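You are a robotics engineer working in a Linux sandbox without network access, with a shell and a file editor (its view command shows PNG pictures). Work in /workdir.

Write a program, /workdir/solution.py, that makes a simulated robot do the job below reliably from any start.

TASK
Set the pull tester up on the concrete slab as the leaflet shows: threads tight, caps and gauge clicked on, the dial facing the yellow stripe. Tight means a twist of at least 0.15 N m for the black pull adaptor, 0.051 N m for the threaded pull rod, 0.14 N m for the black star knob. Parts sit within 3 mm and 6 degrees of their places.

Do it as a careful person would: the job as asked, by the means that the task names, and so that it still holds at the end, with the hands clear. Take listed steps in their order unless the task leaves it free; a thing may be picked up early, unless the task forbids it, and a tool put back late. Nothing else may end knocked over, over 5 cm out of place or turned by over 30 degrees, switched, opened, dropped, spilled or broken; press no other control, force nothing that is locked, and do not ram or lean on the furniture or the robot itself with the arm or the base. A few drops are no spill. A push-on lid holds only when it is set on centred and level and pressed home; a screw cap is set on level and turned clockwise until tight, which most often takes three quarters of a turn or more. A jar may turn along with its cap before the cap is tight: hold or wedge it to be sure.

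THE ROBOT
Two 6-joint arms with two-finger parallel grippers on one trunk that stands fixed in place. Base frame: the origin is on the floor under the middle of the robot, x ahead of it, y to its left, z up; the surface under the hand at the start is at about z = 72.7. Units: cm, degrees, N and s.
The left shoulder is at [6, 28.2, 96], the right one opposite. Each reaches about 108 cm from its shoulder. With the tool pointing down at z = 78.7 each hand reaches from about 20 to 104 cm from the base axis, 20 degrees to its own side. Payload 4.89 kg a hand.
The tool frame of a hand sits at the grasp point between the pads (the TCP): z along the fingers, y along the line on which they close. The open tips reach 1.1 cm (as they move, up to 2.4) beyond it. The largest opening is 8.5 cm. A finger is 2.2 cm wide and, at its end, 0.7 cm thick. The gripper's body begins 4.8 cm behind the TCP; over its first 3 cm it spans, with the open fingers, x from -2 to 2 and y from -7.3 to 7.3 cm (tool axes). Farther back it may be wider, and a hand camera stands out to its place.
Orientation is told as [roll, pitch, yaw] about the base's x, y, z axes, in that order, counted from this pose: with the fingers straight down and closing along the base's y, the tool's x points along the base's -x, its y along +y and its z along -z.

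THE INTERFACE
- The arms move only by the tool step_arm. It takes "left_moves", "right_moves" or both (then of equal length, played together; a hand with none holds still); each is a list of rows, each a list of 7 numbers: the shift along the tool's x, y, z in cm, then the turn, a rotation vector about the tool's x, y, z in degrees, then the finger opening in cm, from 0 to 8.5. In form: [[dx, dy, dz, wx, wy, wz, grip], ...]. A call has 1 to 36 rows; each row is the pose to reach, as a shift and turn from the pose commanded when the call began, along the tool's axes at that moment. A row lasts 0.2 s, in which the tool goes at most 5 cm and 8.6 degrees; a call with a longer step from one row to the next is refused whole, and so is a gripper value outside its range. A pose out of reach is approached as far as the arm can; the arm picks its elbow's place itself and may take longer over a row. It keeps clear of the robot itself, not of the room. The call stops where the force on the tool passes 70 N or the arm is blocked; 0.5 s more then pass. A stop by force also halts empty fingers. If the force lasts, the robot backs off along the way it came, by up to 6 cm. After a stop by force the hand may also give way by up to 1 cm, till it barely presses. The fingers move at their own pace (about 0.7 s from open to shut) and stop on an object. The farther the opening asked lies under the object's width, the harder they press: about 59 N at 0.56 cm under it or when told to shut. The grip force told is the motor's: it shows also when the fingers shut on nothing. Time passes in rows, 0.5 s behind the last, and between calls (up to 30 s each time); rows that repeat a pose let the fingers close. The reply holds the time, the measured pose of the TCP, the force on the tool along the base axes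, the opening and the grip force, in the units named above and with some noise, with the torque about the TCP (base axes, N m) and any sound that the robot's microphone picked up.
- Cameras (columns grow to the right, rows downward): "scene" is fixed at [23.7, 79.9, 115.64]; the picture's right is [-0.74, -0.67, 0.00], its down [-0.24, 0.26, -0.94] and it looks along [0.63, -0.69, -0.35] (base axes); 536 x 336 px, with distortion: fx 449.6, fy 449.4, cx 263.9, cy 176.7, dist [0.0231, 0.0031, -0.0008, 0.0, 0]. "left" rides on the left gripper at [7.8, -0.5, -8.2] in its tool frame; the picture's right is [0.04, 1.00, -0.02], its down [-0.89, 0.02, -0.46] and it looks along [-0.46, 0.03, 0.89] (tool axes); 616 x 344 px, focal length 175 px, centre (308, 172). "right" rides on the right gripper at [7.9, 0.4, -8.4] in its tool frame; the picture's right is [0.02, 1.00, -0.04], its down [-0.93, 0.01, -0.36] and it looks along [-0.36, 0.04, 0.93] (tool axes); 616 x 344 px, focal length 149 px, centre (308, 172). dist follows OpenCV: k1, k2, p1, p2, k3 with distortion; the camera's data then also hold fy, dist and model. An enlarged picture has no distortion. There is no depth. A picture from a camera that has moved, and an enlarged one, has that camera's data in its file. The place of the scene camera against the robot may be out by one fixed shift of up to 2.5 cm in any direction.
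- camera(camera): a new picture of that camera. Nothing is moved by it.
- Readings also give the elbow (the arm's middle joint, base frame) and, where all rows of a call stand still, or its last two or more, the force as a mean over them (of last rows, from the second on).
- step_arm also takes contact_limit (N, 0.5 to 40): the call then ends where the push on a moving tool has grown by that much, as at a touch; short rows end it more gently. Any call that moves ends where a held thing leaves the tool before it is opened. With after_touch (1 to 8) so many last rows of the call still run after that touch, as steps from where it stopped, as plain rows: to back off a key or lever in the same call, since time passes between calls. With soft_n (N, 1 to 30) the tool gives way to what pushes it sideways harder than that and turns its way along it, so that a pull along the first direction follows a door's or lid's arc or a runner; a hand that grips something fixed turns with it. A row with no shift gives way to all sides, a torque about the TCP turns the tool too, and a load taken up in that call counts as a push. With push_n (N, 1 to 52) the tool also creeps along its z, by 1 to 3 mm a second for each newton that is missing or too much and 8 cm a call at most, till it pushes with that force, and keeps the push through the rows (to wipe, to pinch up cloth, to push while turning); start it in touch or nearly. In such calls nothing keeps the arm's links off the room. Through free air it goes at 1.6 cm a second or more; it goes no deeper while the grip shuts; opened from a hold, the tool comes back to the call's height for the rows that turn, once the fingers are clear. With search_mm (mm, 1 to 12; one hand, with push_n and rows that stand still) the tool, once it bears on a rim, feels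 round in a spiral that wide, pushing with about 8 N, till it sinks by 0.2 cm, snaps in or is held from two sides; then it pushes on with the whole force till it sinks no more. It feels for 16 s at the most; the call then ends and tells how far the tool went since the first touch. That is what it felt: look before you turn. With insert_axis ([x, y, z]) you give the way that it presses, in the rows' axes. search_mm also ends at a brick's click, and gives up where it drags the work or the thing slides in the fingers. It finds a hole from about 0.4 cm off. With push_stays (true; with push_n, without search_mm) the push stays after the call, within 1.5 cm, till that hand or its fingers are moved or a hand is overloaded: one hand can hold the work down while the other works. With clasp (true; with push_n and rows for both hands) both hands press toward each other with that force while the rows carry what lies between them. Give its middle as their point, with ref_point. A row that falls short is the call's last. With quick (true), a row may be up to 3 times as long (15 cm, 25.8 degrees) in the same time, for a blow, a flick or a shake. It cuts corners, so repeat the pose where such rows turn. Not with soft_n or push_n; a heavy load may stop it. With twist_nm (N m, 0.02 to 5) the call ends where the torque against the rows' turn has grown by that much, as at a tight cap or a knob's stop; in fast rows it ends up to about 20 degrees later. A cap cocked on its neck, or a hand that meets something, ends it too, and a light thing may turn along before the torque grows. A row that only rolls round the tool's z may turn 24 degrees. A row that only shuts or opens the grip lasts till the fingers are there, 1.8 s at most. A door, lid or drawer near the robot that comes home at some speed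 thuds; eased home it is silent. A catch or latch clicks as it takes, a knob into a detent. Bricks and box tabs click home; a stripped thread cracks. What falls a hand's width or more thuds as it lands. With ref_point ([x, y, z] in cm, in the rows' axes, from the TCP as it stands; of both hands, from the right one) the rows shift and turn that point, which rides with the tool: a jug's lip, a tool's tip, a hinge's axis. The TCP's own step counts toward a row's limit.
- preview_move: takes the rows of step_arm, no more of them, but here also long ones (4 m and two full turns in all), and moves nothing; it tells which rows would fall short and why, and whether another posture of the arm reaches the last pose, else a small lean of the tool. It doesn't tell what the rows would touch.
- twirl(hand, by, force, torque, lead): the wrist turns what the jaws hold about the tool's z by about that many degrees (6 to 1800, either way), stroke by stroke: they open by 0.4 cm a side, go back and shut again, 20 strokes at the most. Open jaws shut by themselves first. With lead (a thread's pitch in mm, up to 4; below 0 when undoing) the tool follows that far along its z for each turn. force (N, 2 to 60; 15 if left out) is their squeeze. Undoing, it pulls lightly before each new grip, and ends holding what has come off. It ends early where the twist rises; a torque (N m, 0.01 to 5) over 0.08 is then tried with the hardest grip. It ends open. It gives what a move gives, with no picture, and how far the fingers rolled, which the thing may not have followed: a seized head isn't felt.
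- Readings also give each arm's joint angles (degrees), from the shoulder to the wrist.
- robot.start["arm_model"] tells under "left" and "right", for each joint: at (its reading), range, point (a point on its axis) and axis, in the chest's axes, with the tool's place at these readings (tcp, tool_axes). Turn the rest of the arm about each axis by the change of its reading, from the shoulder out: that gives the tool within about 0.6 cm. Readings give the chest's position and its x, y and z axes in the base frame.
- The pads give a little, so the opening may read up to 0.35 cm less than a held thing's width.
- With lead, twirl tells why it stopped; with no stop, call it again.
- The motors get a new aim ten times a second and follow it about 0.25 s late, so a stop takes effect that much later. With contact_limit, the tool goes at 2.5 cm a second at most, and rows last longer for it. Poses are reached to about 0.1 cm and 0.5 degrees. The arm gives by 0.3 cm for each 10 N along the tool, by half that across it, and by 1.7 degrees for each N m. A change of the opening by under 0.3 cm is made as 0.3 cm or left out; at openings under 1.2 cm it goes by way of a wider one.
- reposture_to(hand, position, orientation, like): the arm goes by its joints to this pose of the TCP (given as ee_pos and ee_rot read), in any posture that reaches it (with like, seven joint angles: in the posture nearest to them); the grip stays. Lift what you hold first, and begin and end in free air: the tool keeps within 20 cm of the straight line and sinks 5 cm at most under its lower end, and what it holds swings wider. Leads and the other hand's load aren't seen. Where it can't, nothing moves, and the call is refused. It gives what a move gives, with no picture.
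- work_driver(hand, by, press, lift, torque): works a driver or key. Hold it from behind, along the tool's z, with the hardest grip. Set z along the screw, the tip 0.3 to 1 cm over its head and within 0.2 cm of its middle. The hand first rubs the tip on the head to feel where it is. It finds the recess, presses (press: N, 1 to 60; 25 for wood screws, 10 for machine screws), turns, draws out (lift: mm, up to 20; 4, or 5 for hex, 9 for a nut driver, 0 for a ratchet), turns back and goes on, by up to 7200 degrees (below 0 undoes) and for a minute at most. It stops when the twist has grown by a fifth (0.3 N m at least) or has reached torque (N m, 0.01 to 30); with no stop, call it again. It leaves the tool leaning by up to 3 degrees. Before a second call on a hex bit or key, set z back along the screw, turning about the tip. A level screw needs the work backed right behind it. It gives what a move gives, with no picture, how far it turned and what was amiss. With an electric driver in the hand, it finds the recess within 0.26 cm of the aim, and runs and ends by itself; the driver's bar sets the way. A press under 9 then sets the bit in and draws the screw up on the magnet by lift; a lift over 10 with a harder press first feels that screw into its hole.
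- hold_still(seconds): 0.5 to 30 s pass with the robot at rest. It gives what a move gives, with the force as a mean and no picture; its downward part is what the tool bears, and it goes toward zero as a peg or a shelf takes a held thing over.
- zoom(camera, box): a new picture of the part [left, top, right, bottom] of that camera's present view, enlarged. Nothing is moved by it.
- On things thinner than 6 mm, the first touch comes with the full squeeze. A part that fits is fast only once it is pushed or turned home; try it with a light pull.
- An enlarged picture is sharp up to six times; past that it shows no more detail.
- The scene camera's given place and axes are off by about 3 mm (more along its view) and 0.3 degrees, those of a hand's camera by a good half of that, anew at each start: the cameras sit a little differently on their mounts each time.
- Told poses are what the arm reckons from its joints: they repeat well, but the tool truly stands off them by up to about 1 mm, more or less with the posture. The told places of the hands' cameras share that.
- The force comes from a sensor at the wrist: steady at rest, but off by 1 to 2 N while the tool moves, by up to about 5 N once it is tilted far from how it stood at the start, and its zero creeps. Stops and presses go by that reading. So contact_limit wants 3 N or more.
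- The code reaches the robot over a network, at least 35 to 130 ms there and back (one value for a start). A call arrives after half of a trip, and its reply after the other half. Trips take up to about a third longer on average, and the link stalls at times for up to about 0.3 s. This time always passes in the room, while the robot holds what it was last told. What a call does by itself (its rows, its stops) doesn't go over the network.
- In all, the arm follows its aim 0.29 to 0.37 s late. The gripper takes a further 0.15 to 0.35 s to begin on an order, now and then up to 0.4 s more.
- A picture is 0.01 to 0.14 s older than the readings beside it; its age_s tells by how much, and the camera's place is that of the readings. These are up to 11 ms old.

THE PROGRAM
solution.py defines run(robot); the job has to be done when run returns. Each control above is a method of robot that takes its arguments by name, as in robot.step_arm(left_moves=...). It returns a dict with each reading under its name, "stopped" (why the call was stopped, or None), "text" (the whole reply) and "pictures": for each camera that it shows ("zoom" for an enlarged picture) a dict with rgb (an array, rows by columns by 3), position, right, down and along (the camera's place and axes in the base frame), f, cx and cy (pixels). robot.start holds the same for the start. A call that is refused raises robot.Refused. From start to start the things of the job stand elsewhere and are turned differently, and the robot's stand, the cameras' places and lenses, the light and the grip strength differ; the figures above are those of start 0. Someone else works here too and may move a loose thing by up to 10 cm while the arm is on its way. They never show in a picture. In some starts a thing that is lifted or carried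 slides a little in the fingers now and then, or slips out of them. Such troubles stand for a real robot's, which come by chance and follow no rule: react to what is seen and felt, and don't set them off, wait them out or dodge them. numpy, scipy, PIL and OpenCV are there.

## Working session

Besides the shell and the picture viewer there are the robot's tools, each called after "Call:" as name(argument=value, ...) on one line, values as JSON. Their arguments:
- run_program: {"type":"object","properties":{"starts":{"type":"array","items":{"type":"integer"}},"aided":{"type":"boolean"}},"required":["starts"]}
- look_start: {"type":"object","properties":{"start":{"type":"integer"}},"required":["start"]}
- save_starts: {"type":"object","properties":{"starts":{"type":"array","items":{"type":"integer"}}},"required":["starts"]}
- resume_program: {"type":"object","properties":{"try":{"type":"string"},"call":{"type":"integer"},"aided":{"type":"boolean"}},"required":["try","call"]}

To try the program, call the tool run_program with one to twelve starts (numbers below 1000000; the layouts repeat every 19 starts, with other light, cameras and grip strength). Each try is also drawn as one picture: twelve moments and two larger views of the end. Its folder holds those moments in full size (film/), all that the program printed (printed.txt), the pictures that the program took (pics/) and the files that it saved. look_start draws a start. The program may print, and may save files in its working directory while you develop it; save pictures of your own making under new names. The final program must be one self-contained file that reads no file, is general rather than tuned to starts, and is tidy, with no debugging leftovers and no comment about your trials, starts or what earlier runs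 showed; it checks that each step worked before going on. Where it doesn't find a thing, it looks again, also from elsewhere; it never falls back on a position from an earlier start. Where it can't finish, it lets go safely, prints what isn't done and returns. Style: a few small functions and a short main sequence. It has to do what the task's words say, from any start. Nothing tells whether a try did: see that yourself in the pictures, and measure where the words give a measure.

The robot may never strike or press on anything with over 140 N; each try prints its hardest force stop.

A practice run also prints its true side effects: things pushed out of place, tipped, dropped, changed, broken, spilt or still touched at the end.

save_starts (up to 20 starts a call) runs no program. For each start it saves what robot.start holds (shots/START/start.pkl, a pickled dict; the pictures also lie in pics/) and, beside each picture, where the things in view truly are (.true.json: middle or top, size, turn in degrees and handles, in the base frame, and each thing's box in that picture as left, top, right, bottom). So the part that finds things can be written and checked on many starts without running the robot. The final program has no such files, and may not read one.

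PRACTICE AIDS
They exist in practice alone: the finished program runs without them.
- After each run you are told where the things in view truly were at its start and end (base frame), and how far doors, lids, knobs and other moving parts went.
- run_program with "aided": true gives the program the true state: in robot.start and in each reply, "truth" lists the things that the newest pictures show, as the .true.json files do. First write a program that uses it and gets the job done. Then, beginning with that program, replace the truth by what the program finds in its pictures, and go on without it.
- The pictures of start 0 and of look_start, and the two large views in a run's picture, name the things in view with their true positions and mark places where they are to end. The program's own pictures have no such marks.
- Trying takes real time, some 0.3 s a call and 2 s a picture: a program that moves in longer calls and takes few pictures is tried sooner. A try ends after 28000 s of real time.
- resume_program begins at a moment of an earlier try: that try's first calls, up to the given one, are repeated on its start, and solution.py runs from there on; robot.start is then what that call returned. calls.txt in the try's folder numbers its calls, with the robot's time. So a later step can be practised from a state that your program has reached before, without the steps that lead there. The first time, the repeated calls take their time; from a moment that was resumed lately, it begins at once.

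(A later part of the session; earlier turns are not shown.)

```bash
cd /workdir && cat src/g_bench.py
```

```text
# ---------------------------------------------------------------- the bench, and getting about on it

class Bench:
    """What is known of the workplace."""

    def __init__(self, robot):
        self.sounds = []
        self.hands = [Hand(robot, name, self.sounds) for name in ("left", "right")]
        self.busy, self.sighted_by = self.hands[0], None
        self.size, self.slab, self.board = 1.0, None, None
        self.fixtures = [Thing(Shape([block(200, 200, 0, 200)]), SAME)]  # until it is seen, no way is known to be free
        self.parts, self.ground = [], None

    @property
    def table(self):
        return self.slab.pose[2, 3] - 6 * self.size

    @property
    def clicked(self):
        return self.sounds[-1:] in (["snap"], ["click"])

    def things(self, *without):
        return [thing for thing in self.fixtures + self.parts if thing not in without]

    def room(self, *without):
        return Room(self.things(*without))

    def tester(self):
        return [self.slab, *filter(self.seated, self.parts)]

    def summit(self):
        return np.r_[self.slab.pose[:2, 3], max(carry(t.pose, t.shape.points)[:, 2].max() for t in self.tester())]

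    def seated(self, part):
        """Whether a part stands on its seat, though maybe not yet screwed or pressed down."""
        if part.pose is None:
            return False
        off = inv(self.slab.pose @ part.seat) @ part.pose
        square = off[2, 2] > 0.99 and (bearing(off[:, 0]) + 8) % part.kind.spin < 16
        return square and norm(off[:2, 3]) < 0.8 and -0.3 < off[2, 3] < part.kind.play * self.size + 0.1


def at_height(pose, z):
    return shift(z=z - pose[2, 3]) @ pose


def route(hand, goal, opening, room):
    """Up, across and down again, as low as the hand and its load stay clear of things."""
    def least_gap(start, end):
        return min(min(room.gaps(*hand.spheres(pose, opening)).min(), room.gaps(carry(pose, load)).min(initial=9))
                   for pose in hand.path(start, end, 1.5))

    load = carry(hand.load.held, hand.load.shape.points[::8]) if hand.load else np.zeros((0, 3))
    for rise in range(0, 30, 2):
        z = max(hand.pose[2, 3], goal[2, 3]) + rise
        over_start, over_goal = (hand.within_reach(at_height(pose, z)) for pose in (hand.pose, goal))
        if z >= HIGH or least_gap(over_start, over_goal) > 1.8:
            break
    return over_start, over_goal


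def travel(bench, hand, goal, opening):
    """Takes a hand to a pose in free air, once the other hand is out of its way. The fingers move after it has risen."""
    if bench.busy is not hand:
        travel(bench, bench.busy, bench.busy.home, WIDE)
    bench.busy = hand
    for corner in route(hand, goal, opening, bench.room()):
        if norm(corner - hand.pose) > 0.2 and norm(corner - goal) > 0.01:
            hand.move(corner)
        hand.opening = opening
    hand.move(goal)
    if norm(hand.pose - goal) > 0.6:
        hand.missed.append(goal)
        raise Trouble(f"the {hand.name} hand fell short of its goal")


# ---------------------------------------------------------------- finding things

ON_LEVEL = np.array([.3, .3, 0, 0, 0, 3, 0])
ANYHOW = np.array([.3, .3, .3, 3, 3, 3, 0])
UNSIZED = np.array([1, 1, 0, 0, 0, 4, .04])
ON_SEAT = np.array([.01, .01, .1, 0, 0, 3, 0])


def survey(bench):
    """Pictures of the table from high above. They go farther out only once the slab shows where the table is."""
    xs, ys, views = np.array([38, 56, 74]), np.array([29, 10, -10, -29]), []
    if bench.slab:
        xs, ys = bench.slab.pose[0, 3] + np.array([-16, -2, 12, 26]), bench.slab.pose[1, 3] + np.array([30, 8, -15, -38])
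    for hand, columns in zip(bench.hands, (ys[:2], ys[:1:-1])):
        for x, y in zip([*xs, *xs[::-1]], np.repeat(columns, len(xs))):
            travel(bench, hand, hand.within_reach(shift(x, y, HIGH) @ DOWNWARD, lean=1), WIDE)
            views.append(hand.zoom(np.tile(hand.lens.size, 2) * (.21, 0, .79, .58)))
    return views


def find_fixture(area, bodies, sizes, rests, period):
    """The pose and size in which a large thing best matches the pictures, and how well."""
    found = []
    for size, rest in product(sizes, rests):
        shape = Shape(bodies, size)
        for pose in area.spots(shape, [rest], period, 2):
            views = area.nearest(pose[:3, 3])
            if views:
                pose, quality = fit(views, shape, pose, UNSIZED + np.eye(7)[2] * (len(rests) > 1), reach=0.8)
                grown = norm(pose[:3, 0])
                found.append((pose @ np.diag([1 / grown] * 3 + [1]), size * grown, quality))
    return max(found, key=lambda entry: entry[2], default=(None, 1, 0))


def measure_slab(bench, hand):
    """Feels the slab's height, corrects the hand's camera on its speckles, and measures it with that camera."""
    slab = bench.slab.pose
    spot = min(carry(slab, list(product((-8, 8), (-4, 4), [0]))), key=lambda point: norm(point - hand.base))
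    touch = shift(*spot + tip(0) * UP) @ DOWNWARD
    travel(bench, hand, shift(z=1.5) @ touch, 0)
    if not hand.move(shift(z=-1.2) @ touch, pace=0.15, contact_limit=3.5):
        raise Trouble("the slab isn't where it seemed to be")
    slab = at_height(slab, hand.pose[2, 3] - tip(0) - 0.06)
    hand.move(shift(z=7) @ touch)
    hand.opening, centre, views = WIDE, slab[:3, 3], []
    for yaw, height, out in ((-100, 7, 3), (-10, 7, 0), (120, 7, 2), (60, 9, 8), (0, 14, 9)):
        pose = shift(*centre) @ turn(z=yaw - 15 * hand.side) @ shift(out, 0, height) @ DOWNWARD
        hand.move(hand.within_reach(pose, lean=1))
        views.append(hand.look(centre, 5.5))
    hand.mount = solve_mount(views, centre)
    pose, quality = fit(views + [hand.look(centre, 14)], bench.slab.shape, slab, UNSIZED, reach=0.4)
    if quality < 0.25:
        raise Trouble("the slab isn't where it seemed to be")
    grown = norm(pose[:3, 0])
    bench.slab.pose = pose @ np.diag([1 / grown] * 3 + [1])
    return bench.size * grown


def follow_slab(bench, views, area=None):
    """Measures anew where the slab stands with all that is on it, and gives how it has moved."""
    things, before = bench.tester(), bench.slab.pose
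    whole = Shape([carry(inv(before) @ thing.pose, body) for thing in things for body in thing.shape.bodies])
    starts = [before] + (area.spots(whole, [shift(z=before[2, 3])], 360, 2) if area else [])
    pose, quality = best_of(fit(views, whole, start, ON_LEVEL, reach=0.5) for start in starts)
    if quality < 0.22:
        raise Trouble("the slab isn't where it was")
    motion = min(pose, pose @ turn(z=180), key=lambda other: norm(other - before)) @ inv(before)
    for thing in things:
        thing.pose = motion @ thing.pose
    return motion


def sight_slab(bench, hand):
    """Checks on the slab from where a hand is, since a light push shifts it."""
    bench.sighted_by = hand
    return follow_slab(bench, [hand.look((bench.slab.middle + bench.summit()) / 2 - 1.5 * UP, 12)])


def look_over_slab(bench, hand):
    travel(bench, hand, hand.within_reach(shift(*bench.summit() + (4, 0, 6)) @ DOWNWARD, lean=1), WIDE)
    return sight_slab(bench, hand)


def find_slab(bench, views):
    area = Area(views, np.array([65, 3, 79]), (42, 36), per_cm=2)
    pose, bench.size, quality = find_fixture(area, SLAB, (.94, 1, 1.06), [shift(z=78), shift(z=79.7)], 360)
    if quality < 0.3:
        raise Trouble("the slab wasn't found")
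    pose = yellowest(views, Shape(SLAB[1:2], bench.size), [pose, pose @ turn(z=180)])[0]
    bench.slab = Thing(Shape(SLAB, bench.size), pose)
    bench.fixtures = [bench.slab]


def find_surroundings(bench, views):
    """The table, the parts board, and the leaflet that stands behind the slab."""
    centre, level = np.r_[bench.slab.pose[:2, 3], bench.table], shift(z=bench.table)
    bench.fixtures.append(Thing(Shape([block(200, 200, -9, 0)]), level))
    pose = find_fixture(Area(views, centre, (35, 55), per_cm=3), BOARD, [bench.size], [level], 360)[0]
    bench.board = Thing(Shape(BOARD, bench.size), pose)
    area = Area(views, centre + (26, 15, 0), (20, 44), per_cm=3)
    pose, size, _ = find_fixture(area, LEAFLET, np.arange(.93, 1.08, .024), [level @ turn(z=-102)], 24)
    bench.fixtures += [bench.board, Thing(Shape(LEAFLET + LEAFLET_PROP, size * 1.01), pose)]


def resting(shape, posture, z):
    """The pose of a shape in a posture, with its middle over the origin and its lowest point at this height."""
    pose = posture @ shift(*-shape.middle)
    return shift(z=z - carry(pose, shape.points)[:, 2].min()) @ pose


def fallen_postures(kind):
    """The postures in which a part rests on a level top, and then those in which it may lean on something."""
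    most = 180 if len(kind.rests) > 1 else 75
    leans = [turn(y=tilt) @ kind.rests[0] for tilt in range(-most, most + 1, 15)]
    return kind.rests + [lean for lean in leans if all(norm(lean - rest) > 0.2 for rest in kind.rests)
                         and (kind.period == 360 or lean[0, 2] > 0)]


def guesses(bench, area, part, postures):
    """Poses in which a part might be, each with whether it would rest there in the usual way."""
    kind, shape, seat = part.kind, part.shape, bench.slab.pose @ part.seat
    for place in kind.holders:
        yield bench.board.pose @ shift(*np.multiply(place, bench.size)), True
    if len(postures) > 1:
        for rise in np.linspace(0, kind.play * bench.size, 5 if kind.twist else 1):
            yield seat @ shift(z=rise), True
        foot = shape.points[:, 2].min() * UP
        cocked = [seat @ shift(z=rise * kind.mouth) @ about(foot, turn(x, y))
                  for rise in (.5, .8) for x, y in product(range(-40, 41, 2), repeat=2)]
        for view in area.nearest(seat[:3, 3]):
            yield best_pose([view], shape.outline(seat, view.eye), cocked), False
    floor = bench.room(*(other for other in bench.parts if not bench.seated(other)))
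    tops = [carry(thing.pose, thing.shape.bodies[0][-1, 0])[2]
            for thing in [bench.board, *bench.tester()] if thing.shape.bodies[0].shape[1] == 4]
    for rank, posture in enumerate(postures):
        usual, rests = rank < len(kind.rests), [resting(shape, posture, z) for z in (bench.table, *tops)]
        for pose in area.spots(shape, rests, kind.period if abs(posture[2, 2]) > 0.999 else 360, 4 if usual else 1):
            if len(postures) > 1:
                yield pose, False
            if usual:
                points = carry(pose, shape.points)
                yield shift(z=floor.top(*points.mean(0)[:2]) - points[:, 2].min()) @ pose, True


def dial_forward(views, shape, pose):
    """The gauge's pose, turned about its stem so that x points out of the face with the dial's black hub in it."""
    view = max(views, key=lambda view: abs(unit(carry(inv(pose), view.eye))[0]))
    side = np.sign(carry(inv(pose), view.eye)[0])
    face = pose @ shift(side * shape.points[:, 0].max()) @ turn(y=90)
    grey = sample(view.rgb, view.project(carry(face, level_grid([0, 0, 0], 0.7, 20)))).mean(-1)
    return pose if (np.percentile(grey, 2) < 0.6 * np.median(grey)) == (side > 0) else pose @ turn(z=180)


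def refine(views, part, pose):
    """Fits a part near a guess, trying it in all turns about the vertical."""
    shape, brass = part.shape, part.kind.brass
    pose = fit(views, shape, pose, ON_LEVEL)[0]
    middle, lying = carry(pose, shape.middle), abs(pose[2, 2]) < 0.9
    pivot = pose[:3, 3] if part.kind.period == 360 else middle
    starts = [about(middle, turn(z=yaw)) @ pose for yaw in (0, 180)[:1 + lying]]
    spins = [about(pivot, turn(z=yaw)) @ pose for yaw in range(0, 360, 3)]
    if brass and lying:
        starts, spins = [], yellowest(views, Shape(shape.bodies[brass]), spins)[:5]
    starts.append(best_pose(views, shape.outline(pose, pivot + 99 * UP), spins))
    pose, quality = best_of(fit(views, shape, start, ON_LEVEL) for start in starts)
    return dial_forward(views, shape, pose) if brass else pose, quality


def judge(views, room, part, pose, usual):
    """Refines a guess, and scores it by its edges and its colour. It may neither float nor lie inside something."""
    if usual:
        pose, score = refine(views, part, pose)
    else:
        pose, score = fit(views, part.shape, fit(views, part.shape, pose, 2 * ANYHOW)[0], ANYHOW)
        score -= 0.05 + 0.3 * max(abs(room.gaps(carry(pose, part.shape.points)).min() - 0.5) - 0.7, 0)
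    leeway = np.add((.55, .15, .15), .3 * abs(part.kind.colour[1]))
    return pose, score - np.maximum(abs(colour(views, part.shape, pose) - part.kind.colour) - leeway, 0).sum()


def matches(bench, area, part, postures):
    """The poses that a part may have in an area, away from the other parts, with their scores; the best first."""
    others = [other for other in bench.parts if other.pose is not None and not bench.seated(other)]
    found, room = [], bench.room()
    for pose, usual in guesses(bench, area, part, postures):
        middle = carry(pose, part.shape.middle)
        views = area.nearest(middle)
        if views and all(norm(other.middle - middle) > 1.2 for other in others):
            found.append(judge(views, room, part, pose, usual))
    return sorted(found, key=lambda match: -match[1])


def circle(bench, point, radius):
    """Pictures of a place from four sides, taken from over the stretch of the table where the parts were laid out."""
    hand, views = min(bench.hands, key=lambda hand: norm(hand.base - point)), []
    middle = np.clip(point[:2] + (5, 0), (38, min(bench.ground[:, 1].min(), -33) + 7), bench.ground.max(0) - (8, 0))
    for step in ((-8, -7), (8, -7), (8, 7), (-8, 7)):
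        travel(bench, hand, hand.within_reach(shift(*middle + step, HIGH) @ DOWNWARD, lean=1), WIDE)
        views.append(hand.look(point, radius))
    return views


def sightings(bench, part, place):
    """Looks for a part around a place, in any posture, and then closely at what is most like it."""
    known = [bench.slab, bench.board, *(other for other in bench.parts if other.pose is not None)]
    centre, radius, postures = np.r_[place, bench.table], part.shape.radius + 2, fallen_postures(part.kind)
    found = matches(bench, Area(circle(bench, centre, 17), centre, (18, 24), 5, known), part, postures)
    middles = [carry(pose, part.shape.middle) for pose, score in found if score > 0.2]
    for _ in range(2):
        if middles:
            area = Area(circle(bench, middles[0], radius + 1), middles[0], radius, 40 / radius, known)
            yield from matches(bench, area, part, postures)[:1]
            middles = [middle for middle in middles if norm(middle - middles[0]) > 3]


def seek(bench, part, point):
    """Finds a part that was moved or has fallen: first near a point, then farther off as long as there is doubt."""
    stretches = bench.slab.pose[:2, 3] + list(product((-22, 4, 30), (-42, -4, 34)))
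    best, best_score, enough = None, 0.27, 0.5
    for place in [point[:2], *sorted(stretches, key=lambda stretch: norm(stretch - point[:2]))]:
        for pose, score in sightings(bench, part, place):
            if score > best_score:
                best, best_score = pose, score
            if score > enough:
                break
        enough = max(enough - 0.04, 0.32)
        if best_score > enough:
            break
    part.pose = best


def list_parts(size):
    return [Thing(Shape(KINDS[name].bodies, size), None, name, KINDS[name],
                  shift(*np.multiply(place, size)) @ turn(z=-90 * (name in FACING_STRIPE))) for name, *place in SEATS]


def take_stock(bench):
    """Finds the slab, its surroundings and the parts."""
    for hand in bench.hands:
        hand.move(at_height(hand.pose, HIGH))
        hand.move(hand.home)
    find_slab(bench, survey(bench))
    bench.size = np.mean([measure_slab(bench, hand) for hand in reversed(bench.hands)])
    bench.slab.shape = Shape(SLAB, bench.size)
    views = survey(bench)
    find_surroundings(bench, views)
    bench.parts = list_parts(bench.size)
    area = Area(views, np.array([65, 0, bench.table]), (48, 66))
    for part in sorted(bench.parts, key=lambda part: -part.shape.radius):
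        found = matches(bench, area, part, [] if part.kind.holders else part.kind.rests[:1])
        part.pose = next((pose for pose, score in found if score > 0.38), None)
    bench.ground = places = np.array([part.middle[:2] for part in [bench.slab, *bench.parts] if part.pose is not None])
    beyond = Shape([block(100, 100, 0, 200)])
    bench.fixtures += [Thing(beyond, shift(100 + places[:, 0].max() + 18)),
                       Thing(beyond, shift(60, min(places[:, 1].min(), -33) - 119.5))]
```

```bash
cd /workdir && cat src/h_handle.py
```

```text
# ---------------------------------------------------------------- choosing a grip

@dataclass
class Plan:
    hand: Hand
    grasp: np.ndarray  # the tool's pose in the part's axes
    width: float
    goal: np.ndarray   # the part's pose at the end


def ajar(width):
    """The opening with which the fingers pass a part of this width."""
    return min(WIDE, width + 1.6)


def rise_over(part, pose, tool):
    """How far the tool has to rise for the fingertips to be clear above the part."""
    return max(2.5, carry(pose, part.shape.points)[:, 2].max() + 3.5 - tool[2, 3])


def strain(hand, tool, width, room, rise):
    """How awkward a pose of the tool is: infinite where the arm can't take it or would touch something."""
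    lean, opening = np.degrees(np.arccos(np.clip(-tool[2, 2], -1, 1))), width and ajar(width)
    if lean > 68 or not (hand.reaches(tool) and hand.reaches(shift(z=rise) @ tool)):
        return np.inf
    middles, radii = hand.spheres(tool @ shift(z=tip(width) - tip(opening)), opening)
    if any(room.gaps(middles + height * UP, radii).min() < 0 for height in np.arange(0, rise, 1.5)):
        return np.inf
    gaps, (corners, roll) = room.gaps(middles, radii), hand.posture(tool)
    cramped = np.maximum([8 * (0.45 - gaps[4:].min()), 4 * (2 - gaps[16:].min()), abs(roll) - 160, lean - 55], 0).sum()
    return lean + abs(roll) / 20 + norm(corners[2] - hand.base) / 8 + cramped


def span(shape, grasp, width):
    """How wide a shape is between the pads."""
    x, y, z = carry(inv(grasp), shape.points).T
    return 2 * abs(y[(abs(x) < 1.2) & (z < tip(width) + 0.1)]).max(initial=width / 2)


def grasps(part, size):
    """Ways to hold a part, each with a cost for a poor or shallow grip, and with its width."""
    for rank, (place, width) in enumerate(part.kind.grips):
        place, width = shift(*place[:3, 3] * (size - 1)) @ place, width * size
        flips = (0, 180) if place[0, 3] or part.kind.period == 360 else [0]
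        widest = span(part.shape, place @ shift(z=tip(width) - size) @ DOWNWARD, width) + 0.3
        on_pad = [*product([0], (1.4, .88, .65, .45, .25, .08)), *product((-.7, .7), (.65, .12))]
        for flip, tilt, (aside, depth) in product(flips, range(-180, 180, 5), on_pad):
            grasp = place @ turn(z=flip) @ turn(y=tilt) @ shift(aside, 0, tip(width) - depth * size) @ DOWNWARD
            if span(part.shape, grasp, width) < widest:
                yield 6 * rank + 60 * abs(aside) - 12 * np.log(depth / 1.4), grasp, width


def choose(bench, part, goals, things, play=0.0, mouth=1.0):
    """The easiest plan to take a part to one of the goals, among these things, or None."""
    def easiest(hand, poses, space, lift, least_rise):
        tools = [shift(z=lift) @ pose @ grasp for pose in poses]
        tips = list(product((-.8, .8), (-width / 2 - .4, width / 2 + .4), [tip(width) - .3]))
        costs = [strain(hand, tool, width, space, max(least_rise, rise_over(part, pose, tool)))
                 if tool[2, 2] < -0.37 and without.gaps(carry(tool, tips)).min() > 0.4 else np.inf
                 for pose, tool in zip(poses, tools)]
        return min(costs), poses[np.argmin(costs)]

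    def lean(poses, grasp):
        return np.degrees(np.arccos(np.clip(-(poses @ grasp)[:, 2, 2].min(), -1, 1)))

    starts = np.array([part.pose @ turn(z=spin) for spin in range(0, 360, part.kind.period)])
    goals, with_part, without = np.array(goals), Room(things + [part]), Room(things)
    options = [(cost + lean(starts, grasp) + lean(goals, grasp), cost, grasp, width)
               for cost, grasp, width in grasps(part, bench.size)
               if max(lean(starts, grasp), lean(goals, grasp)) < 68 and abs(goals[0, 2] @ grasp[:, 1]) < 0.55]
    best, plan = np.inf, None
    for (least, cost, grasp, width), hand in product(sorted(options, key=lambda option: option[0]), bench.hands):
        if least + 10 > best:
            break
        taking, start = easiest(hand, starts, with_part, 0, 0)
        taking += 25 * max(0, -(start @ grasp)[2, 0])
        if cost + taking < best:
            setting, goal = easiest(hand, goals, without, play, mouth + 1 - play)
            if cost + taking + setting < best:
                spin = inv(part.pose) @ start
                best, plan = cost + taking + setting, Plan(hand, spin @ grasp, width, goal @ inv(spin))
    return plan


def plan_seating(bench, part, things):
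    kind = part.kind
    goals = [bench.slab.pose @ part.seat @ turn(z=spin) for spin in range(0, 360, kind.spin)]
    return choose(bench, part, goals, things, 0.8 * bench.size * (kind.holders is PEGS), kind.mouth * bench.size)


def free_places(bench, part):
    """Sets of poses in which a part could rest on the table among the others, first where both hands reach it."""
    def leeway(points):
        outside = (points[:, :2] @ border[:, :2].T + border[:, 2]).max(1)
        return np.minimum(room.gaps(points + 0.5 * UP), 7 - 2 * outside)

    border = ConvexHull(bench.ground).equations
    room = Room(thing for thing in [bench.slab, *bench.fixtures[2:], *bench.parts] if thing is not part)
    spots = level_grid([65, 0, bench.table], (45, 60), 0.5).reshape(-1, 3)
    spots = spots[leeway(spots) > 5]
    reach = [sum(hand.reaches(shift(*spot + 9 * UP) @ DOWNWARD) for hand in bench.hands) for spot in spots]
    worth = np.minimum(leeway(spots), 11) + 4 * np.array(reach) - norm(spots - part.middle, axis=1) / 15
    spots, chosen = spots[np.argsort(-worth)], []
    while len(spots) and len(chosen) < 3:
        chosen.append(spots[0])
        spots = spots[norm(spots - spots[0], axis=1) > 15]
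    for posture, spot in product(part.kind.rests, chosen):
        poses = [shift(*spot) @ turn(z=yaw) @ resting(part.shape, posture, 0) for yaw in range(0, 360, 30)]
        yield [pose for pose in poses if leeway(carry(pose, part.shape.points[::8])).min() > 1.5]


def things_at_turn(bench, part):
    """The other things, as they will stand when it is a part's turn."""
    index = bench.parts.index(part)
    built = [replace(other, pose=bench.slab.pose @ other.seat) for other in bench.parts[:index]]
    return bench.fixtures + built + bench.parts[index + 1:]


def plan_relay(bench, part, things):
    """A plan that sets a part down so that it can be taken to its seat, or at least in the open and more upright."""
    makeshift, later = None, things_at_turn(bench, part)
    for goals in free_places(bench, part):
        plan = goals and choose(bench, part, goals, things)
        if plan:
            makeshift = makeshift or plan
            goals = [goal for goal in goals if plan_seating(bench, replace(part, pose=goal), later)]
            plan = goals and choose(bench, part, goals, things)
            if plan:
                return plan
    return makeshift


# ---------------------------------------------------------------- taking a part and setting it down

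def inspect(hand, part):
    """Measures a part's pose from close by."""
    shape = part.shape
    views = [hand.look(part.pose[:3, 3] if part.kind.brass else part.middle, 1.3 * shape.radius + 0.6)]
    pose, quality = refine(views, part, part.pose)
    tilted, score = fit(views, shape, pose, ANYHOW * (1, 1, .02, 1, 1, 1, 0))
    if score > quality + 0.04:
        pose, quality = tilted, score
    if quality < max(0.33, fit(views, shape, pose @ about(shape.middle, turn(x=180)), ON_LEVEL)[1] - 0.08):
        raise Trouble("it doesn't lie as it did")
    alike = [pose @ turn(z=spin) for spin in range(0, 360, 1 if part.kind.period == ROUND else part.kind.period)]
    part.pose = min(alike, key=lambda other: norm(other - part.pose))


def view_in_hand(hand, shape, held):
    view = hand.look(carry(hand.pose @ held, shape.middle), shape.radius + 1.2)
    view.pose = inv(hand.pose) @ view.pose
    return view


def take(bench, part, plan):
    """Grips a part and lifts it clear, unless a close look shows that the plan no longer suits it."""
    hand, expected = plan.hand, part.pose
    hover = shift(z=rise_over(part, part.pose, part.pose @ plan.grasp))
    travel(bench, hand, hover @ part.pose @ plan.grasp, ajar(plan.width))
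    inspect(hand, part)
    if norm(part.pose - expected) > 0.6:
        return False
    tool = part.pose @ plan.grasp
    hand.move(hover @ tool)
    if hand.move(tool, pace=0.4, contact_limit=6) and hand.pose[2, 3] - tool[2, 3] > 0.2:
        raise Trouble("something is in the fingers' way")
    gap = hand.grip(0)
    if not -0.4 < gap - plan.width < 0.16 * plan.width + 0.1:
        raise Trouble("the fingers didn't close on it")
    off = inv(hand.pose) @ tool
    held = shift(off[0, 3], 0, off[2, 3]) @ turn(y=turn_of(off)[1]) @ inv(plan.grasp)
    seen, quality = fit([view_in_hand(hand, part.shape, held)], part.shape, held, ANYHOW / 5, reach=0.12)
    hand.load, part.pose = Load(part.shape, held, seen, quality, hand.pose, gap), None
    hand.move(hover @ tool, pace=0.7)
    return True


def sight_load(hand, brass):
    """A held part's pose in the tool's axes. It may have tipped, sunk, crept along the pads, or rolled between them."""
    load = hand.load
    view, shape, seen = view_in_hand(hand, load.shape, load.seen), load.shape, load.seen
    then, now = (unit(-pose[2, :3] * (1, 0, 1)) for pose in (load.taken, hand.pose))
    stayed, found = fit([view], shape, seen, ANYHOW / 300, reach=0.05)[1], []
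    downs = unit(np.linspace(now, then, 1 + int(8 * norm(now - then))))
    for way, least in [(UP, -2.2), *((down, -0.3) for down in downs)]:
        slides = [shift(*way * far) @ about(UP, turn(y=tipped)) @ seen
                  for far in np.arange(least, 3.2, 0.08) for tipped in np.arange(-36, 37, 1.5)]
        pose = best_pose([view], shape.outline(seen, view.eye), slides)
        freedom = np.array([.01 + .06 * norm(now - then), .01, .1, .1, 1, .1, 0])
        found.append(fit([view], shape, pose, freedom, reach=0.12))
    pose, quality = best_of(found)
    if max(quality, stayed) < max(0.3, 0.72 * load.quality):
        raise Trouble("it isn't in the fingers as it was")
    held = pose @ inv(seen) @ load.held if quality > stayed + 0.1 else load.held
    if brass:
        stem, rolled = Shape(shape.bodies[brass]), [held @ turn(x=angle / 2) for angle in range(-50, 51)]
        held = best_pose([view], stem.outline(held, view.eye), yellowest([view], stem, rolled)[:26])
    return held


def lower(hand, goal, play, short):
    """Lowers a held part, feeling for the opening wherever it meets a rim. Tells if it came to bear near the goal."""
    for _ in range(8):
        height = hand.pose[2, 3]
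        touched = hand.move(shift(z=short or -0.6) @ goal, pace=0.2, contact_limit=8 if short else 3.5)
        touch = hand.pose
        if touch[2, 3] - goal[2, 3] < play:
            return touched or short > 0
        if height - touch[2, 3] < 0.2:
            hand.push(8, 3, search_mm=4)
            went = (hand.pose - touch)[:3, 3]
            if went[2] > -0.1:
                break
            goal = shift(*went[:2]) @ goal
            hand.move(shift(z=0.1) @ hand.pose)
    return False


def release(hand, rise):
    """Opens the fingers a little and draws them up."""
    hand.load = None
    hand.grip(ajar(hand.read("finger_gap")))
    hand.move(hand.within_reach(shift(z=rise) @ hand.pose), pace=1.5)


def let_go(hand, part):
    release(hand, rise_over(part, part.pose, hand.pose))


def put_back(bench, hand):
    """Sets what a hand holds down where it was taken."""
    taken, rise = hand.load.taken, 2 + hand.load.shape.radius
    travel(bench, hand, hand.within_reach(shift(z=rise) @ taken), 0)
    hand.move(shift(z=-0.5) @ taken, pace=0.2, contact_limit=3.5)
    release(hand, rise)


def set_down(bench, part, goal, mouth, play, short=0.0):
    """Brings the held part down on its goal. The hand still holds it at the end."""
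    hand, in_view = bench.busy, mouth + (5 if part.kind.brass else 2)
    travel(bench, hand, hand.within_reach(shift(z=in_view) @ goal @ inv(hand.load.held)), 0)
    for _ in range(3):
        held = sight_load(hand, part.kind.brass)
        tool = goal @ inv(held)
        gaps = bench.room().gaps(*hand.spheres(shift(z=play) @ tool, hand.load.gap))
        if norm(held - hand.load.held) > 0.3 and gaps.min() < 0:
            raise Trouble("it has slid too far in the fingers")
        hand.move(shift(z=mouth + 0.5) @ tool, pace=1)
        if lower(hand, tool, play, short):
            part.pose = hand.pose @ held
            return
        hand.move(hand.within_reach(at_height(hand.pose, tool[2, 3] + in_view)), pace=0.7)
    raise Trouble("it doesn't go down onto its place")


def relay(bench, part):
    """Moves a part to where it is easier to take."""
    plan = plan_relay(bench, part, bench.things(part))
    if not plan:
        raise Trouble("neither hand has a way to take it")
    if take(bench, part, plan):
        set_down(bench, part, plan.goal, 0.5, 1.5)
        let_go(plan.hand, part)


def seat(bench, part):
    """Takes a part to its seat, if need be by way of other places on the table."""
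    kind = part.kind
    for _ in range(7):
        if bench.seated(part) or bench.busy.load:
            break
        plan = plan_seating(bench, part, bench.things(part))
        if not plan:
            relay(bench, part)
            continue
        moved = SAME if bench.sighted_by is plan.hand else look_over_slab(bench, plan.hand)
        if take(bench, part, plan):
            set_down(bench, part, moved @ plan.goal, kind.mouth * bench.size, kind.play * bench.size, kind.short)
    if not bench.seated(part):
        raise Trouble("it didn't get onto its seat")
```

```bash
cd /workdir && cat src/i_job.py; cat build.py; cat dev/trace.py; cat dev/inject.py; cat tr.sh lg.sh sm.sh st.sh
```

```text
# ---------------------------------------------------------------- making parts fast

def come_over(bench, part, tools, width):
    """Brings the hand that can best take one of these poses to just above the part. Gives both."""
    room = bench.room(part)
    options = [(strain(hand, tool, width, room, rise_over(part, part.pose, tool) - .5) + 8 * (hand is not bench.busy),
                hand, tool) for hand in bench.hands for tool in tools]
    cost, hand, tool = min(options, key=lambda option: option[0])
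    if cost == np.inf:
        raise Trouble("neither hand reaches it from above")
    hover = shift(z=rise_over(part, part.pose, tool) - 0.5)
    travel(bench, hand, hover @ tool, width and ajar(width))
    tool = sight_slab(bench, hand) @ tool
    hand.move(hover @ tool)
    return hand, tool


def reach_around(bench, part, places, width):
    """Lowers open fingers around a seated part, leaning only where the reach asks for it. Gives the hand."""
    seat = bench.slab.pose @ part.seat
    trued = shift(*seat[:2, 3], part.pose[2, 3]) @ turn(z=bearing(part.pose[:3, 0]))
    tools = [trued @ place @ turn(y=lean) @ shift(z=PINCH) @ DOWNWARD for place in places for lean in (0, -20)]
    hand, tool = come_over(bench, part, tools, width)
    hand.move(tool, pace=0.4, contact_limit=6)
    return hand


def sweep_of(hand):
    """How far a hand can turn a part in one stroke."""
    return 180 if hand.pose[2, 2] < -0.99 else 60


def tighten(hand, twist):
    """Creeps on clockwise with the hardest grip. Tells if the wrist came to feel this twist."""
    hand.grip(hand.read("finger_gap") + 0.6)
    zero = hand.read("wrist_torque")[2]
    hand.grip(0)
    while hand.roll > -0.45 * sweep_of(hand) - 45:
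        if hand.spin(10, 0.3, twist_nm=max(0.08, twist + zero - hand.read("wrist_torque")[2])):
            return True
    return False


def screw_down(bench, part):
    """Turns a part clockwise, stroke by stroke and so gently that the slab stays, until it is tight."""
    hand, kind, pitch = bench.busy, part.kind, 0.18 * bench.size
    place, width = kind.grips[0][0], kind.grips[0][1] * bench.size
    if hand.load and (hand.pose[2, 2] > -0.9997 or norm((hand.pose - part.pose)[:2, 3]) > 0.2):
        let_go(hand, part)
    if not hand.load:
        places = [turn(z=spin) @ at_height(place, place[2, 3] * bench.size) for spin in range(0, 360, kind.period)]
        hand = reach_around(bench, part, places, width)
    hand.load, part.pose, sweep = None, None, sweep_of(hand)
    first = hand.pose if sweep < 180 else shift(*hand.pose[:3, 3]) @ turn(z=hand.read("ee_rot")[2]) @ DOWNWARD
    for _ in range(4320 // sweep):
        depth = hand.pose[2, 3]
        hand.grip(1.16 * width + 0.7)
        hand.spin((0.4 * sweep + 33 - hand.roll) // 60 * -60, 8)
        hand.move(at_height(swivelled(first, bearing(hand.pose[:3, 1]) - bearing(first[:3, 1])), depth))
        hand.grip(width - 0.15)
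        if hand.read("grip_force") < 3:
            raise Trouble("it is no longer on its thread")
        if hand.spin(sweep - 2, 5, pitch, twist_nm=0.45 * kind.twist) and tighten(hand, kind.twist):
            part.pose = bench.slab.pose @ part.seat
            return let_go(hand, part)
    raise Trouble("its thread didn't come tight")


def ease_up(hand):
    """Lifts the held gauge a little in its socket, pulling it off its catch if it has clicked in too early."""
    start, zero, pulled = hand.pose, hand.read("ft_force")[2], 0
    while pulled < 0.3 or 3 < zero - hand.read("ft_force")[2] < 45 and pulled < 2.2:
        hand.nudge(-0.15)
        pulled += 0.15
    free = zero - hand.read("ft_force")[2] < 3
    if not free:
        hand.nudge(pulled)
    if not (free and lower(hand, start, 0.5, 0.25)):
        raise Trouble("it sits fast in its socket")


def face_stripe(bench, gauge):
    """Takes the gauge by its faces and turns it in its socket until the dial faces the stripe."""
    places = [shift(z=0.7) @ turn(z=side) for side in (90, -90)]
    for _ in range(4):
        wanted = wrap(bearing((bench.slab.pose @ gauge.seat)[:3, 0]) - bearing(gauge.pose[:3, 0]))
        if abs(wanted) < 2:
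            return
        hand = reach_around(bench, gauge, places, 2.2 * bench.size)
        hand.grip(0)
        ease_up(hand)
        angle = np.clip(hand.roll + wanted, -0.9 * sweep_of(hand), 0.9 * sweep_of(hand)) - hand.roll
        hand.spin(-angle, 6)
        gauge.pose = about(gauge.pose[:3, 3], turn(z=angle)) @ gauge.pose
        let_go(hand, gauge)
    raise Trouble("its dial doesn't come round to the stripe")


def press_home(bench, part):
    """Presses on a part with the shut fingertips, harder and harder, until it is heard to click."""
    top = bench.slab.pose @ part.seat @ shift(z=part.shape.points[:, 2].max())
    tools = [top @ turn(z=yaw) @ turn(y=lean) @ shift(1.0 if lean else 0.0, 0, tip(0)) @ DOWNWARD
             for yaw in range(0, 360, 30) for lean in (0, -10, -20, -30)]
    hand, tool = come_over(bench, part, tools, 0)
    hand.grip(0)
    if not hand.move(shift(z=-0.8) @ tool, pace=0.2, contact_limit=4):
        part.pose = None
        raise Trouble("it is no longer on its seat")
    cocked, depth = hand.pose[2, 3] - tool[2, 3] > 0.47, 0
    if cocked:
        hand.push(8, 3, search_mm=5)
    while depth < 3.4 and hand.read("ft_force")[2] < 56 and not (cocked or bench.clicked):
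        hand.nudge(0.2)
        depth += 0.2
    hand.nudge(-depth - 1)
    hand.opening = 7
    hand.move(hand.within_reach(shift(z=2.5) @ tool))
    if not bench.clicked:
        raise Trouble("it sat cocked and was rubbed to settle it" if cocked else "it didn't click")


# ---------------------------------------------------------------- the job

def confirm(bench, part):
    """Looks whether a part sits in its place."""
    hand, shape = bench.busy, part.shape
    sight_slab(bench, hand)
    seat = bench.slab.pose @ part.seat
    view = hand.look(carry(seat, shape.middle), shape.radius + 1)
    spins = range(0, 60, 10) if part.kind.period in (36, 60) else [0]
    pose, quality = best_of(fit([view], shape, seat @ shift(z=rise) @ turn(z=spin), ON_SEAT)
                            for rise in (0, 0.6, 1.2) for spin in spins)
    askew = part.kind.period >= 180 and abs(turn_of(inv(seat) @ pose)[2]) > 5
    part.pose = None if quality < 0.3 or askew or norm((pose - seat)[:3, 3]) > 0.33 else pose
    if part.pose is None:
        raise Trouble("it doesn't sit in its place")


def fetch_early(bench, part):
    """Brings a part nearer if it will be out of reach once the tester stands in the way."""
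    later = things_at_turn(bench, part)
    for _ in range(4):
        if plan_seating(bench, part, later) or plan_relay(bench, part, later):
            break
        relay(bench, part)


def install(bench, part):
    seat(bench, part)
    if part.kind.twist:
        screw_down(bench, part)
    elif bench.busy.load:
        let_go(bench.busy, part)
    else:
        look_over_slab(bench, bench.busy)
    if part.name == "gauge":
        face_stripe(bench, part)
    if part.kind.clicks:
        press_home(bench, part)
    confirm(bench, part)


def free_hand(bench):
    if bench.busy.load:
        put_back(bench, bench.busy)
    else:
        release(bench.busy, 4)


def recover(bench, part):
    """After a mishap: frees the hand, and sees where the slab and the part are now."""
    if bench.busy.load:
        part.pose = None
    free_hand(bench)
    point, centre = bench.busy.pose[:3, 3] if part.pose is None else part.middle, bench.slab.pose[:3, 3]
    if not bench.seated(part):
        part.pose = None
    views, bench.sighted_by = circle(bench, centre, 20), None
    follow_slab(bench, views, Area(views, centre, 26, per_cm=3))
    if part.pose is None:
        seek(bench, part, point)


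def persist(bench, part, action):
    """Tries an action on a part until it has worked."""
    for attempt in range(8):
        try:
            if attempt or part.pose is None:
                recover(bench, part)
            if part.pose is None:
                break
            return action(bench, part)
        except Trouble as trouble:
            print(f"The {part.name}: {trouble}.")
    raise Trouble(f"the {part.name} " + ("can't be found" if part.pose is None else "can't be put in place"))


def prepare(bench):
    for attempt in range(3):
        try:
            if attempt:
                free_hand(bench)
            return take_stock(bench)
        except Trouble as trouble:
            print(f"Looking about: {trouble}.")
    raise Trouble("the things of the job weren't found")


def run(robot):
    bench, done = Bench(robot), 0
    try:
        prepare(bench)
        for part in bench.parts:
            persist(bench, part, fetch_early)
        for part in bench.parts:
            bench.sounds.clear()
            persist(bench, part, install)
            done += 1
        print("The pull tester is set up.")
    except Trouble as trouble:
        print(f"Giving up, since {trouble}. Not in place: {', '.join(name for name, *_ in SEATS[done:])}.")
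        with suppress(Trouble):
            free_hand(bench)
    with suppress(Trouble):
        travel(bench, bench.busy, bench.busy.home, WIDE)


"""build.py [final] [stop=N] [resume=TRY:STEP] [extra=file]"""
import sys,glob,pickle,base64,zlib
A=dict(a.split('=') if '=' in a else (a,1) for a in sys.argv[1:])
s=''.join(open(f).read() for f in sorted(glob.glob('/workdir/src/*.py')))
if 'final' not in A:
    R=None; n=0
    if 'resume' in A:
        t,i=A['resume'].split(':'); n,S=pickle.load(open(f'/workdir/runs/{t}/state{i}.pkl','rb')); R=base64.b64encode(zlib.compress(pickle.dumps((-1 if i=='S' else int(i),S)))); print('resume',t,'call',n)
    s+=f"\nSTOP_AT={A.get('stop',99)}\nRESUME={R!r}\nCALL0={n}\n"+open('/workdir/dev/trace.py').read()
    if 'extra' in A: s+=open(A['extra']).read()
compile(s,'solution.py','exec'); open('/workdir/solution.py','w').write(s)


# ================= dev only
import sys,pickle,time,base64,zlib,traceback
np.set_printoptions(suppress=True,linewidth=200,precision=2)
DEV={'n':0,'t':0,'truth':{},'bench':None}
class Proxy:
    def __init__(s,r): s.r=r; s.start=r.start; s.Refused=r.Refused; note(r.start)
    def __getattr__(s,k):
        def f(**a):
            fell=k=='step_arm' and len(a)==1 and inject(a)
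            r=getattr(s.r,k)(**a); DEV['n']+=1; note(r)
            if fell: r=dict(r,stopped='the held thing left the tool',text=r['text']+'\nINJECTED')
            if k not in('zoom','camera','preview_move'):
                h=a.get('hand') or ('left' if 'left_moves' in a else 'right')
                ex=[l[:100] for l in r['text'].split('\n') if not l.startswith(('left_','right_','chest','time'))]
                o={x:(np.round(v,2).tolist() if x!='hand' else '') for x,v in a.items() if 'moves' not in x and x not in('hand','insert_axis')}
                print(f"      . {DEV['n']} {r['time']} {h[0]} {o or ''}",r[h+'_ee_pos'],r[h+'_ee_rot'],'F',r[h+'_ft_force'],'T',r[h+'_wrist_torque'][2],'g',r[h+'_finger_gap'],r[h+'_grip_force'],*ex)
            return r
        return f
def inject(a):
    (key,rows),=a.items(); b=DEV['bench']
    if not(b and b.busy and b.busy.load and key[0]==b.busy.name[0] and DEV.get('drop') and rows[0][6]==0): return False
    way=np.cumsum(norm(np.diff(np.vstack([np.zeros(3),np.array(rows)[:,:3]]),axis=0),axis=1)); i=np.searchsorted(way,DEV['drop'])
    if i==len(rows): DEV['drop']-=way[-1]; return False
    w=float(b.busy.read('finger_gap')+.7); DEV['drop']=None
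    a[key]=rows[:i]+[r[:6]+[w] for r in (rows[i:i+2]+[rows[min(i+1,len(rows)-1)]]*2)]; return True
_bi=Bench.__init__
def _bench(s,r): _bi(s,r); DEV['bench']=s; DEV['rng']=np.random.default_rng(int(abs(r.start['left_ee_pos'][0]*100+r.start['right_ee_pos'][1]*1e4)))
Bench.__init__=_bench
def note(r):
    DEV['last']=r.get('truth') or DEV.get('last')
    DEV['t']=r.get('time',DEV['t'])
    fresh={}
    for t in r.get('truth') or []: fresh.setdefault(t['name'].split()[-1],[]).append(t)
    for k,v in fresh.items(): DEV['truth'][k]=v+[dict(t,old=1) for t in DEV['truth'].get(k,[]) if all(norm(np.subtract(t['centre'],u['centre']))>1 for u in v)][:1]
def ps(P): return 'None' if P is None else f"{P[:3,3]} yaw {bearing(P[:3,0]):.1f} tilt {np.degrees(np.arccos(np.clip(P[2,2],-1,1))):.1f}"
def versus(part,pose=None):
    pose=part.pose if pose is None else pose; ts=DEV['truth'].get(part.name.split()[-1])
    if not ts: return ''
    if pose is None: return 'TRUE '+str([(t['centre'],t['tilt']) for t in ts])
    m=carry(pose,part.shape.middle); t=min(ts,key=lambda t:norm(m-t['centre'])); return f"err {m-t['centre']} true tilt {t['tilt']}"+(' (old)' if t.get('old') else '')
def state(b):
    return dict(size=b.size,busy=b.busy and b.busy.name,ground=b.ground,hands=[(h.mount,h.aim,h.opening) for h in b.hands],
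                fixtures=[(t.shape.made,t.pose) for t in b.fixtures],board=b.fixtures.index(b.board),parts=[p.pose for p in b.parts])
_si=Shape.__init__
def _shape(s,bodies,size=1.0): _si(s,bodies,size); s.made=(bodies,size)
Shape.__init__=_shape
def trace(name,say,before=None):
    if name not in globals(): return
    f=globals()[name]
    def g(*a,**k):
        if before: before(*a,**k)
        t=time.process_time()
        try: r=f(*a,**k)
        except Trouble as e: print(f"  {name} !! {e} [{DEV['n']}] fits",np.array(DEV.get('q',[])[-3:])); raise
        x=say(r,*a,**k)
        if x is not None: print(f"  {name} [{DEV['n']} t={DEV['t']:.0f} cpu={time.process_time()-t:.1f}]",x)
        return r
    globals()[name]=g
def _mark(bench,part,act):
    if act is not install: return
    i=bench.parts.index(part); print(f"== {i} {part.name} call {DEV['n']} t={DEV['t']}"); pickle.dump((DEV['n'],state(bench)),open(f'state{i}.pkl','wb')); sys.stdout.flush()
    if i>=STOP_AT: raise SystemExit
def _plan(r,bench,part,*a): return None if part not in bench.parts or sys._getframe(2).f_code.co_name=='fetch_early' else f"{part.name} "+('None' if r is None else f"{r.hand.name} grasp {r.grasp[:3,3]} pick {ps(part.pose@r.grasp@DOWNWARD)} put {ps(r.goal@r.grasp@DOWNWARD)}")
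trace('fit',lambda r,*a,**k:DEV.setdefault('q',[]).append(r[1]))
trace('find_fixture',lambda r,*a:f"{ps(r[0])} size {r[1]:.3f} q {r[2]:.2f}")
trace('measure_slab',lambda r,b,h:f"{h.name} {ps(b.slab.pose)} size {r:.4f} mount {h.mount[:3,3]} {turn_of(h.mount)} true {[(t['centre'],t['yaw'],round(t['size'][0]/24,4),round(t['foot_top_z'][0]+t['size'][0]/4,2)) for t in DEV['truth'].get('slab',[])]}")
trace('matches',lambda r,b,a,p,*x,**k:f"{p.name} px{a.per_cm:.0f} "+(f"q {r[0][1]:.2f} {ps(r[0][0])} {versus(p,r[0][0])}" if r else 'none'))
trace('seek',lambda r,b,p,*a:f"{p.name} {ps(p.pose)} {versus(p)}")
trace('plan_seating',_plan); trace('plan_relay',_plan)
trace('inspect',lambda r,h,p:f"{p.name} q {np.array(DEV['q'][-3:])} {ps(p.pose)} {versus(p)}")
def _held(h): return next(p for p in DEV['bench'].parts if p.shape is h.load.shape)
trace('sight_load',lambda r,h,*a:f"{_held(h).name} q {np.array(DEV['q'][-3:])} {'SLID' if r is not h.load.held else ''} {carry(r,h.load.shape.middle)-carry(h.load.held,h.load.shape.middle)} {turn_of(r@inv(h.load.held))} {versus(_held(h),h.pose@r)}")
trace('lower',lambda r,h,g,*a,**k:f"{r} off {(h.pose-g)[:3,3]}")
trace('confirm',lambda r,b,p:f"{p.name} q {max(DEV['q'][-(18 if p.kind.period in(36,60) else 3):]):.2f} off {ps(inv(b.slab.pose@p.seat)@p.pose)} {versus(p)} {b.sounds}")
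trace('follow_slab',lambda r,b,*a:f"{b.busy.name} q {DEV['q'][-1]:.2f} moved {(b.slab.pose-inv(r)@b.slab.pose)[:2,3]} {turn_of(r)[2]:.2f} err {[(b.slab.pose[:2,3]-t['centre'][:2],round(bearing(b.slab.pose[:3,0])-t['yaw'],1)) for t in DEV['truth'].get('slab',[])[:1]]}".replace('array','').replace('np.float64',''))
trace('put_back',lambda *a:'')
trace('tighten',lambda r,h,t:f"{r} {h.read('wrist_torque')}")
def _stock(r,b): pickle.dump((DEV['n'],state(b)),open('stateS.pkl','wb')); pickle.dump(DEV['truth'],open('truth.pkl','wb')); return None if STOP_AT>=0 else sys.exit()
trace('take_stock',_stock)
trace('persist',lambda *a,**k:None,_mark)
if RESUME:
    def take_stock(b):
        i,S=pickle.loads(zlib.decompress(base64.b64decode(RESUME)))
        b.size=S['size']; b.ground=S['ground']; b.fixtures=[Thing(Shape(*m),p) for m,p in S['fixtures']]; b.slab=b.fixtures[0]; b.board=b.fixtures[S['board']]
        for h,(m,sl,o) in zip(b.hands,S['hands']):
            h.mount,h.aim,h.opening=m,sl,o
            if h.name==S['busy']: b.busy=h
        b.parts=list_parts(b.size)
        for p,q in zip(b.parts,S['parts']): p.pose=q
        f=persist; globals()['persist']=lambda b,p,*a,**k: f(b,p,*a,**k) if b.parts.index(p)>=i and (i<0 or a[0] is install) else True
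_run=run
def run(robot):
    so=sys.stdout; sys.stdout=open('log.txt','w'); msg='done'
    try:
        robot=Proxy(robot)
        if RESUME:
            pics={n:robot.r.camera(camera=n)['pictures'][n] for n in('left','right')}
            robot.start=dict(robot.r.hold_still(seconds=0.5),pictures=pics); DEV['n']=CALL0+3
        _run(robot)
    except SystemExit: msg='stop'
    except Exception as e: traceback.print_exc(file=sys.stdout); msg='EXC '+repr(e)[:100]
    finally: print('END',msg); sys.stdout.close(); sys.stdout=so

_take=take; TESTED=set()
def take(bench,part,plan):
    DEV['drop']=None; way=(plan.goal-part.pose)[:3,3]; r=_take(bench,part,plan)
    if r and id(part) not in TESTED:
        TESTED.add(id(part))
        if DEV['rng'].random()<{'pull rod':.6,'bridge':.5,'load cell':.4,'gauge':.4,'washer':.15,'foot plate':.2}.get(part.name,.25):
            DEV['drop']=DEV['rng'].uniform(3,norm(way[:2])+way[2]); print('  INJECT',part.name,round(DEV['drop']))
    return r
#!/bin/bash
# tr.sh NNN : troubles of a batch
for d in /workdir/runs/$1_*; do echo "${d##*/}: $(grep -E '^(The |Giving|Looking|END)' $d/log.txt | sed 's/The pull tester is set up./OK/; s/END done//' | uniq -c | sed -E 's/^ +1 //; s/^ +//' | tr '\n' ' ')"; done
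#!/bin/bash
# lg.sh RUN FROM TO : log between two call numbers
awk -v a=$2 -v b=$3 '/^      \. /{n=$2} n>=a && n<=b' /workdir/runs/$1/log.txt | sed -E "s/(left|right) joints allow a turn[^]]*\]//; s/stopped in row ([0-9]+) \((left|right) hand\): the force on the tool changed.*/TOUCH/; s/; the commanded.*//; s/^      \. //; s/, /,/g" | cut -c1-${4:-190}
#!/bin/bash
# sm.sh RUN [FROMPART] [width]: log without the calls
awk -v p="== ${2:-0} " 'index($0,p)==1{f=1} f' /workdir/runs/$1/log.txt | grep -v '^      \. \|^    [ a-z~]\|^  File\|^Traceback' | sed -E 's/ t=[0-9]+ cpu=[0-9.]+//; s/ +/ /g; s/\[ /[/g; s/ \]/]/g; s/ true tilt/ tt/' | cut -c1-${3:-170}
#!/bin/bash
# st.sh RUN PART [width]: log of one part, short
awk -v p="== $2 " '/^== /{f=index($0,p)==1} f' /workdir/runs/$1/log.txt | sed -E "s/(left|right) joints allow a turn[^]]*\]//; s/, /,/g; s/ +/ /g; s/; the comm.*//; s/^ \. ([0-9]+) [0-9.]+/\1/; s/stopped in row [0-9]+ \((left|right) hand\): the (force|torque)[^;]*/STOP/; s/ t=[0-9]+ cpu=[0-9.]+//; s/\{'twist_nm': ([0-9.]+)\}/tw\1/; s/\{'contact_limit': ([0-9.]+)\}/cl\1/; s/the (left|right) tool went since the first touch/went/" | cut -c1-${3:-150}
```

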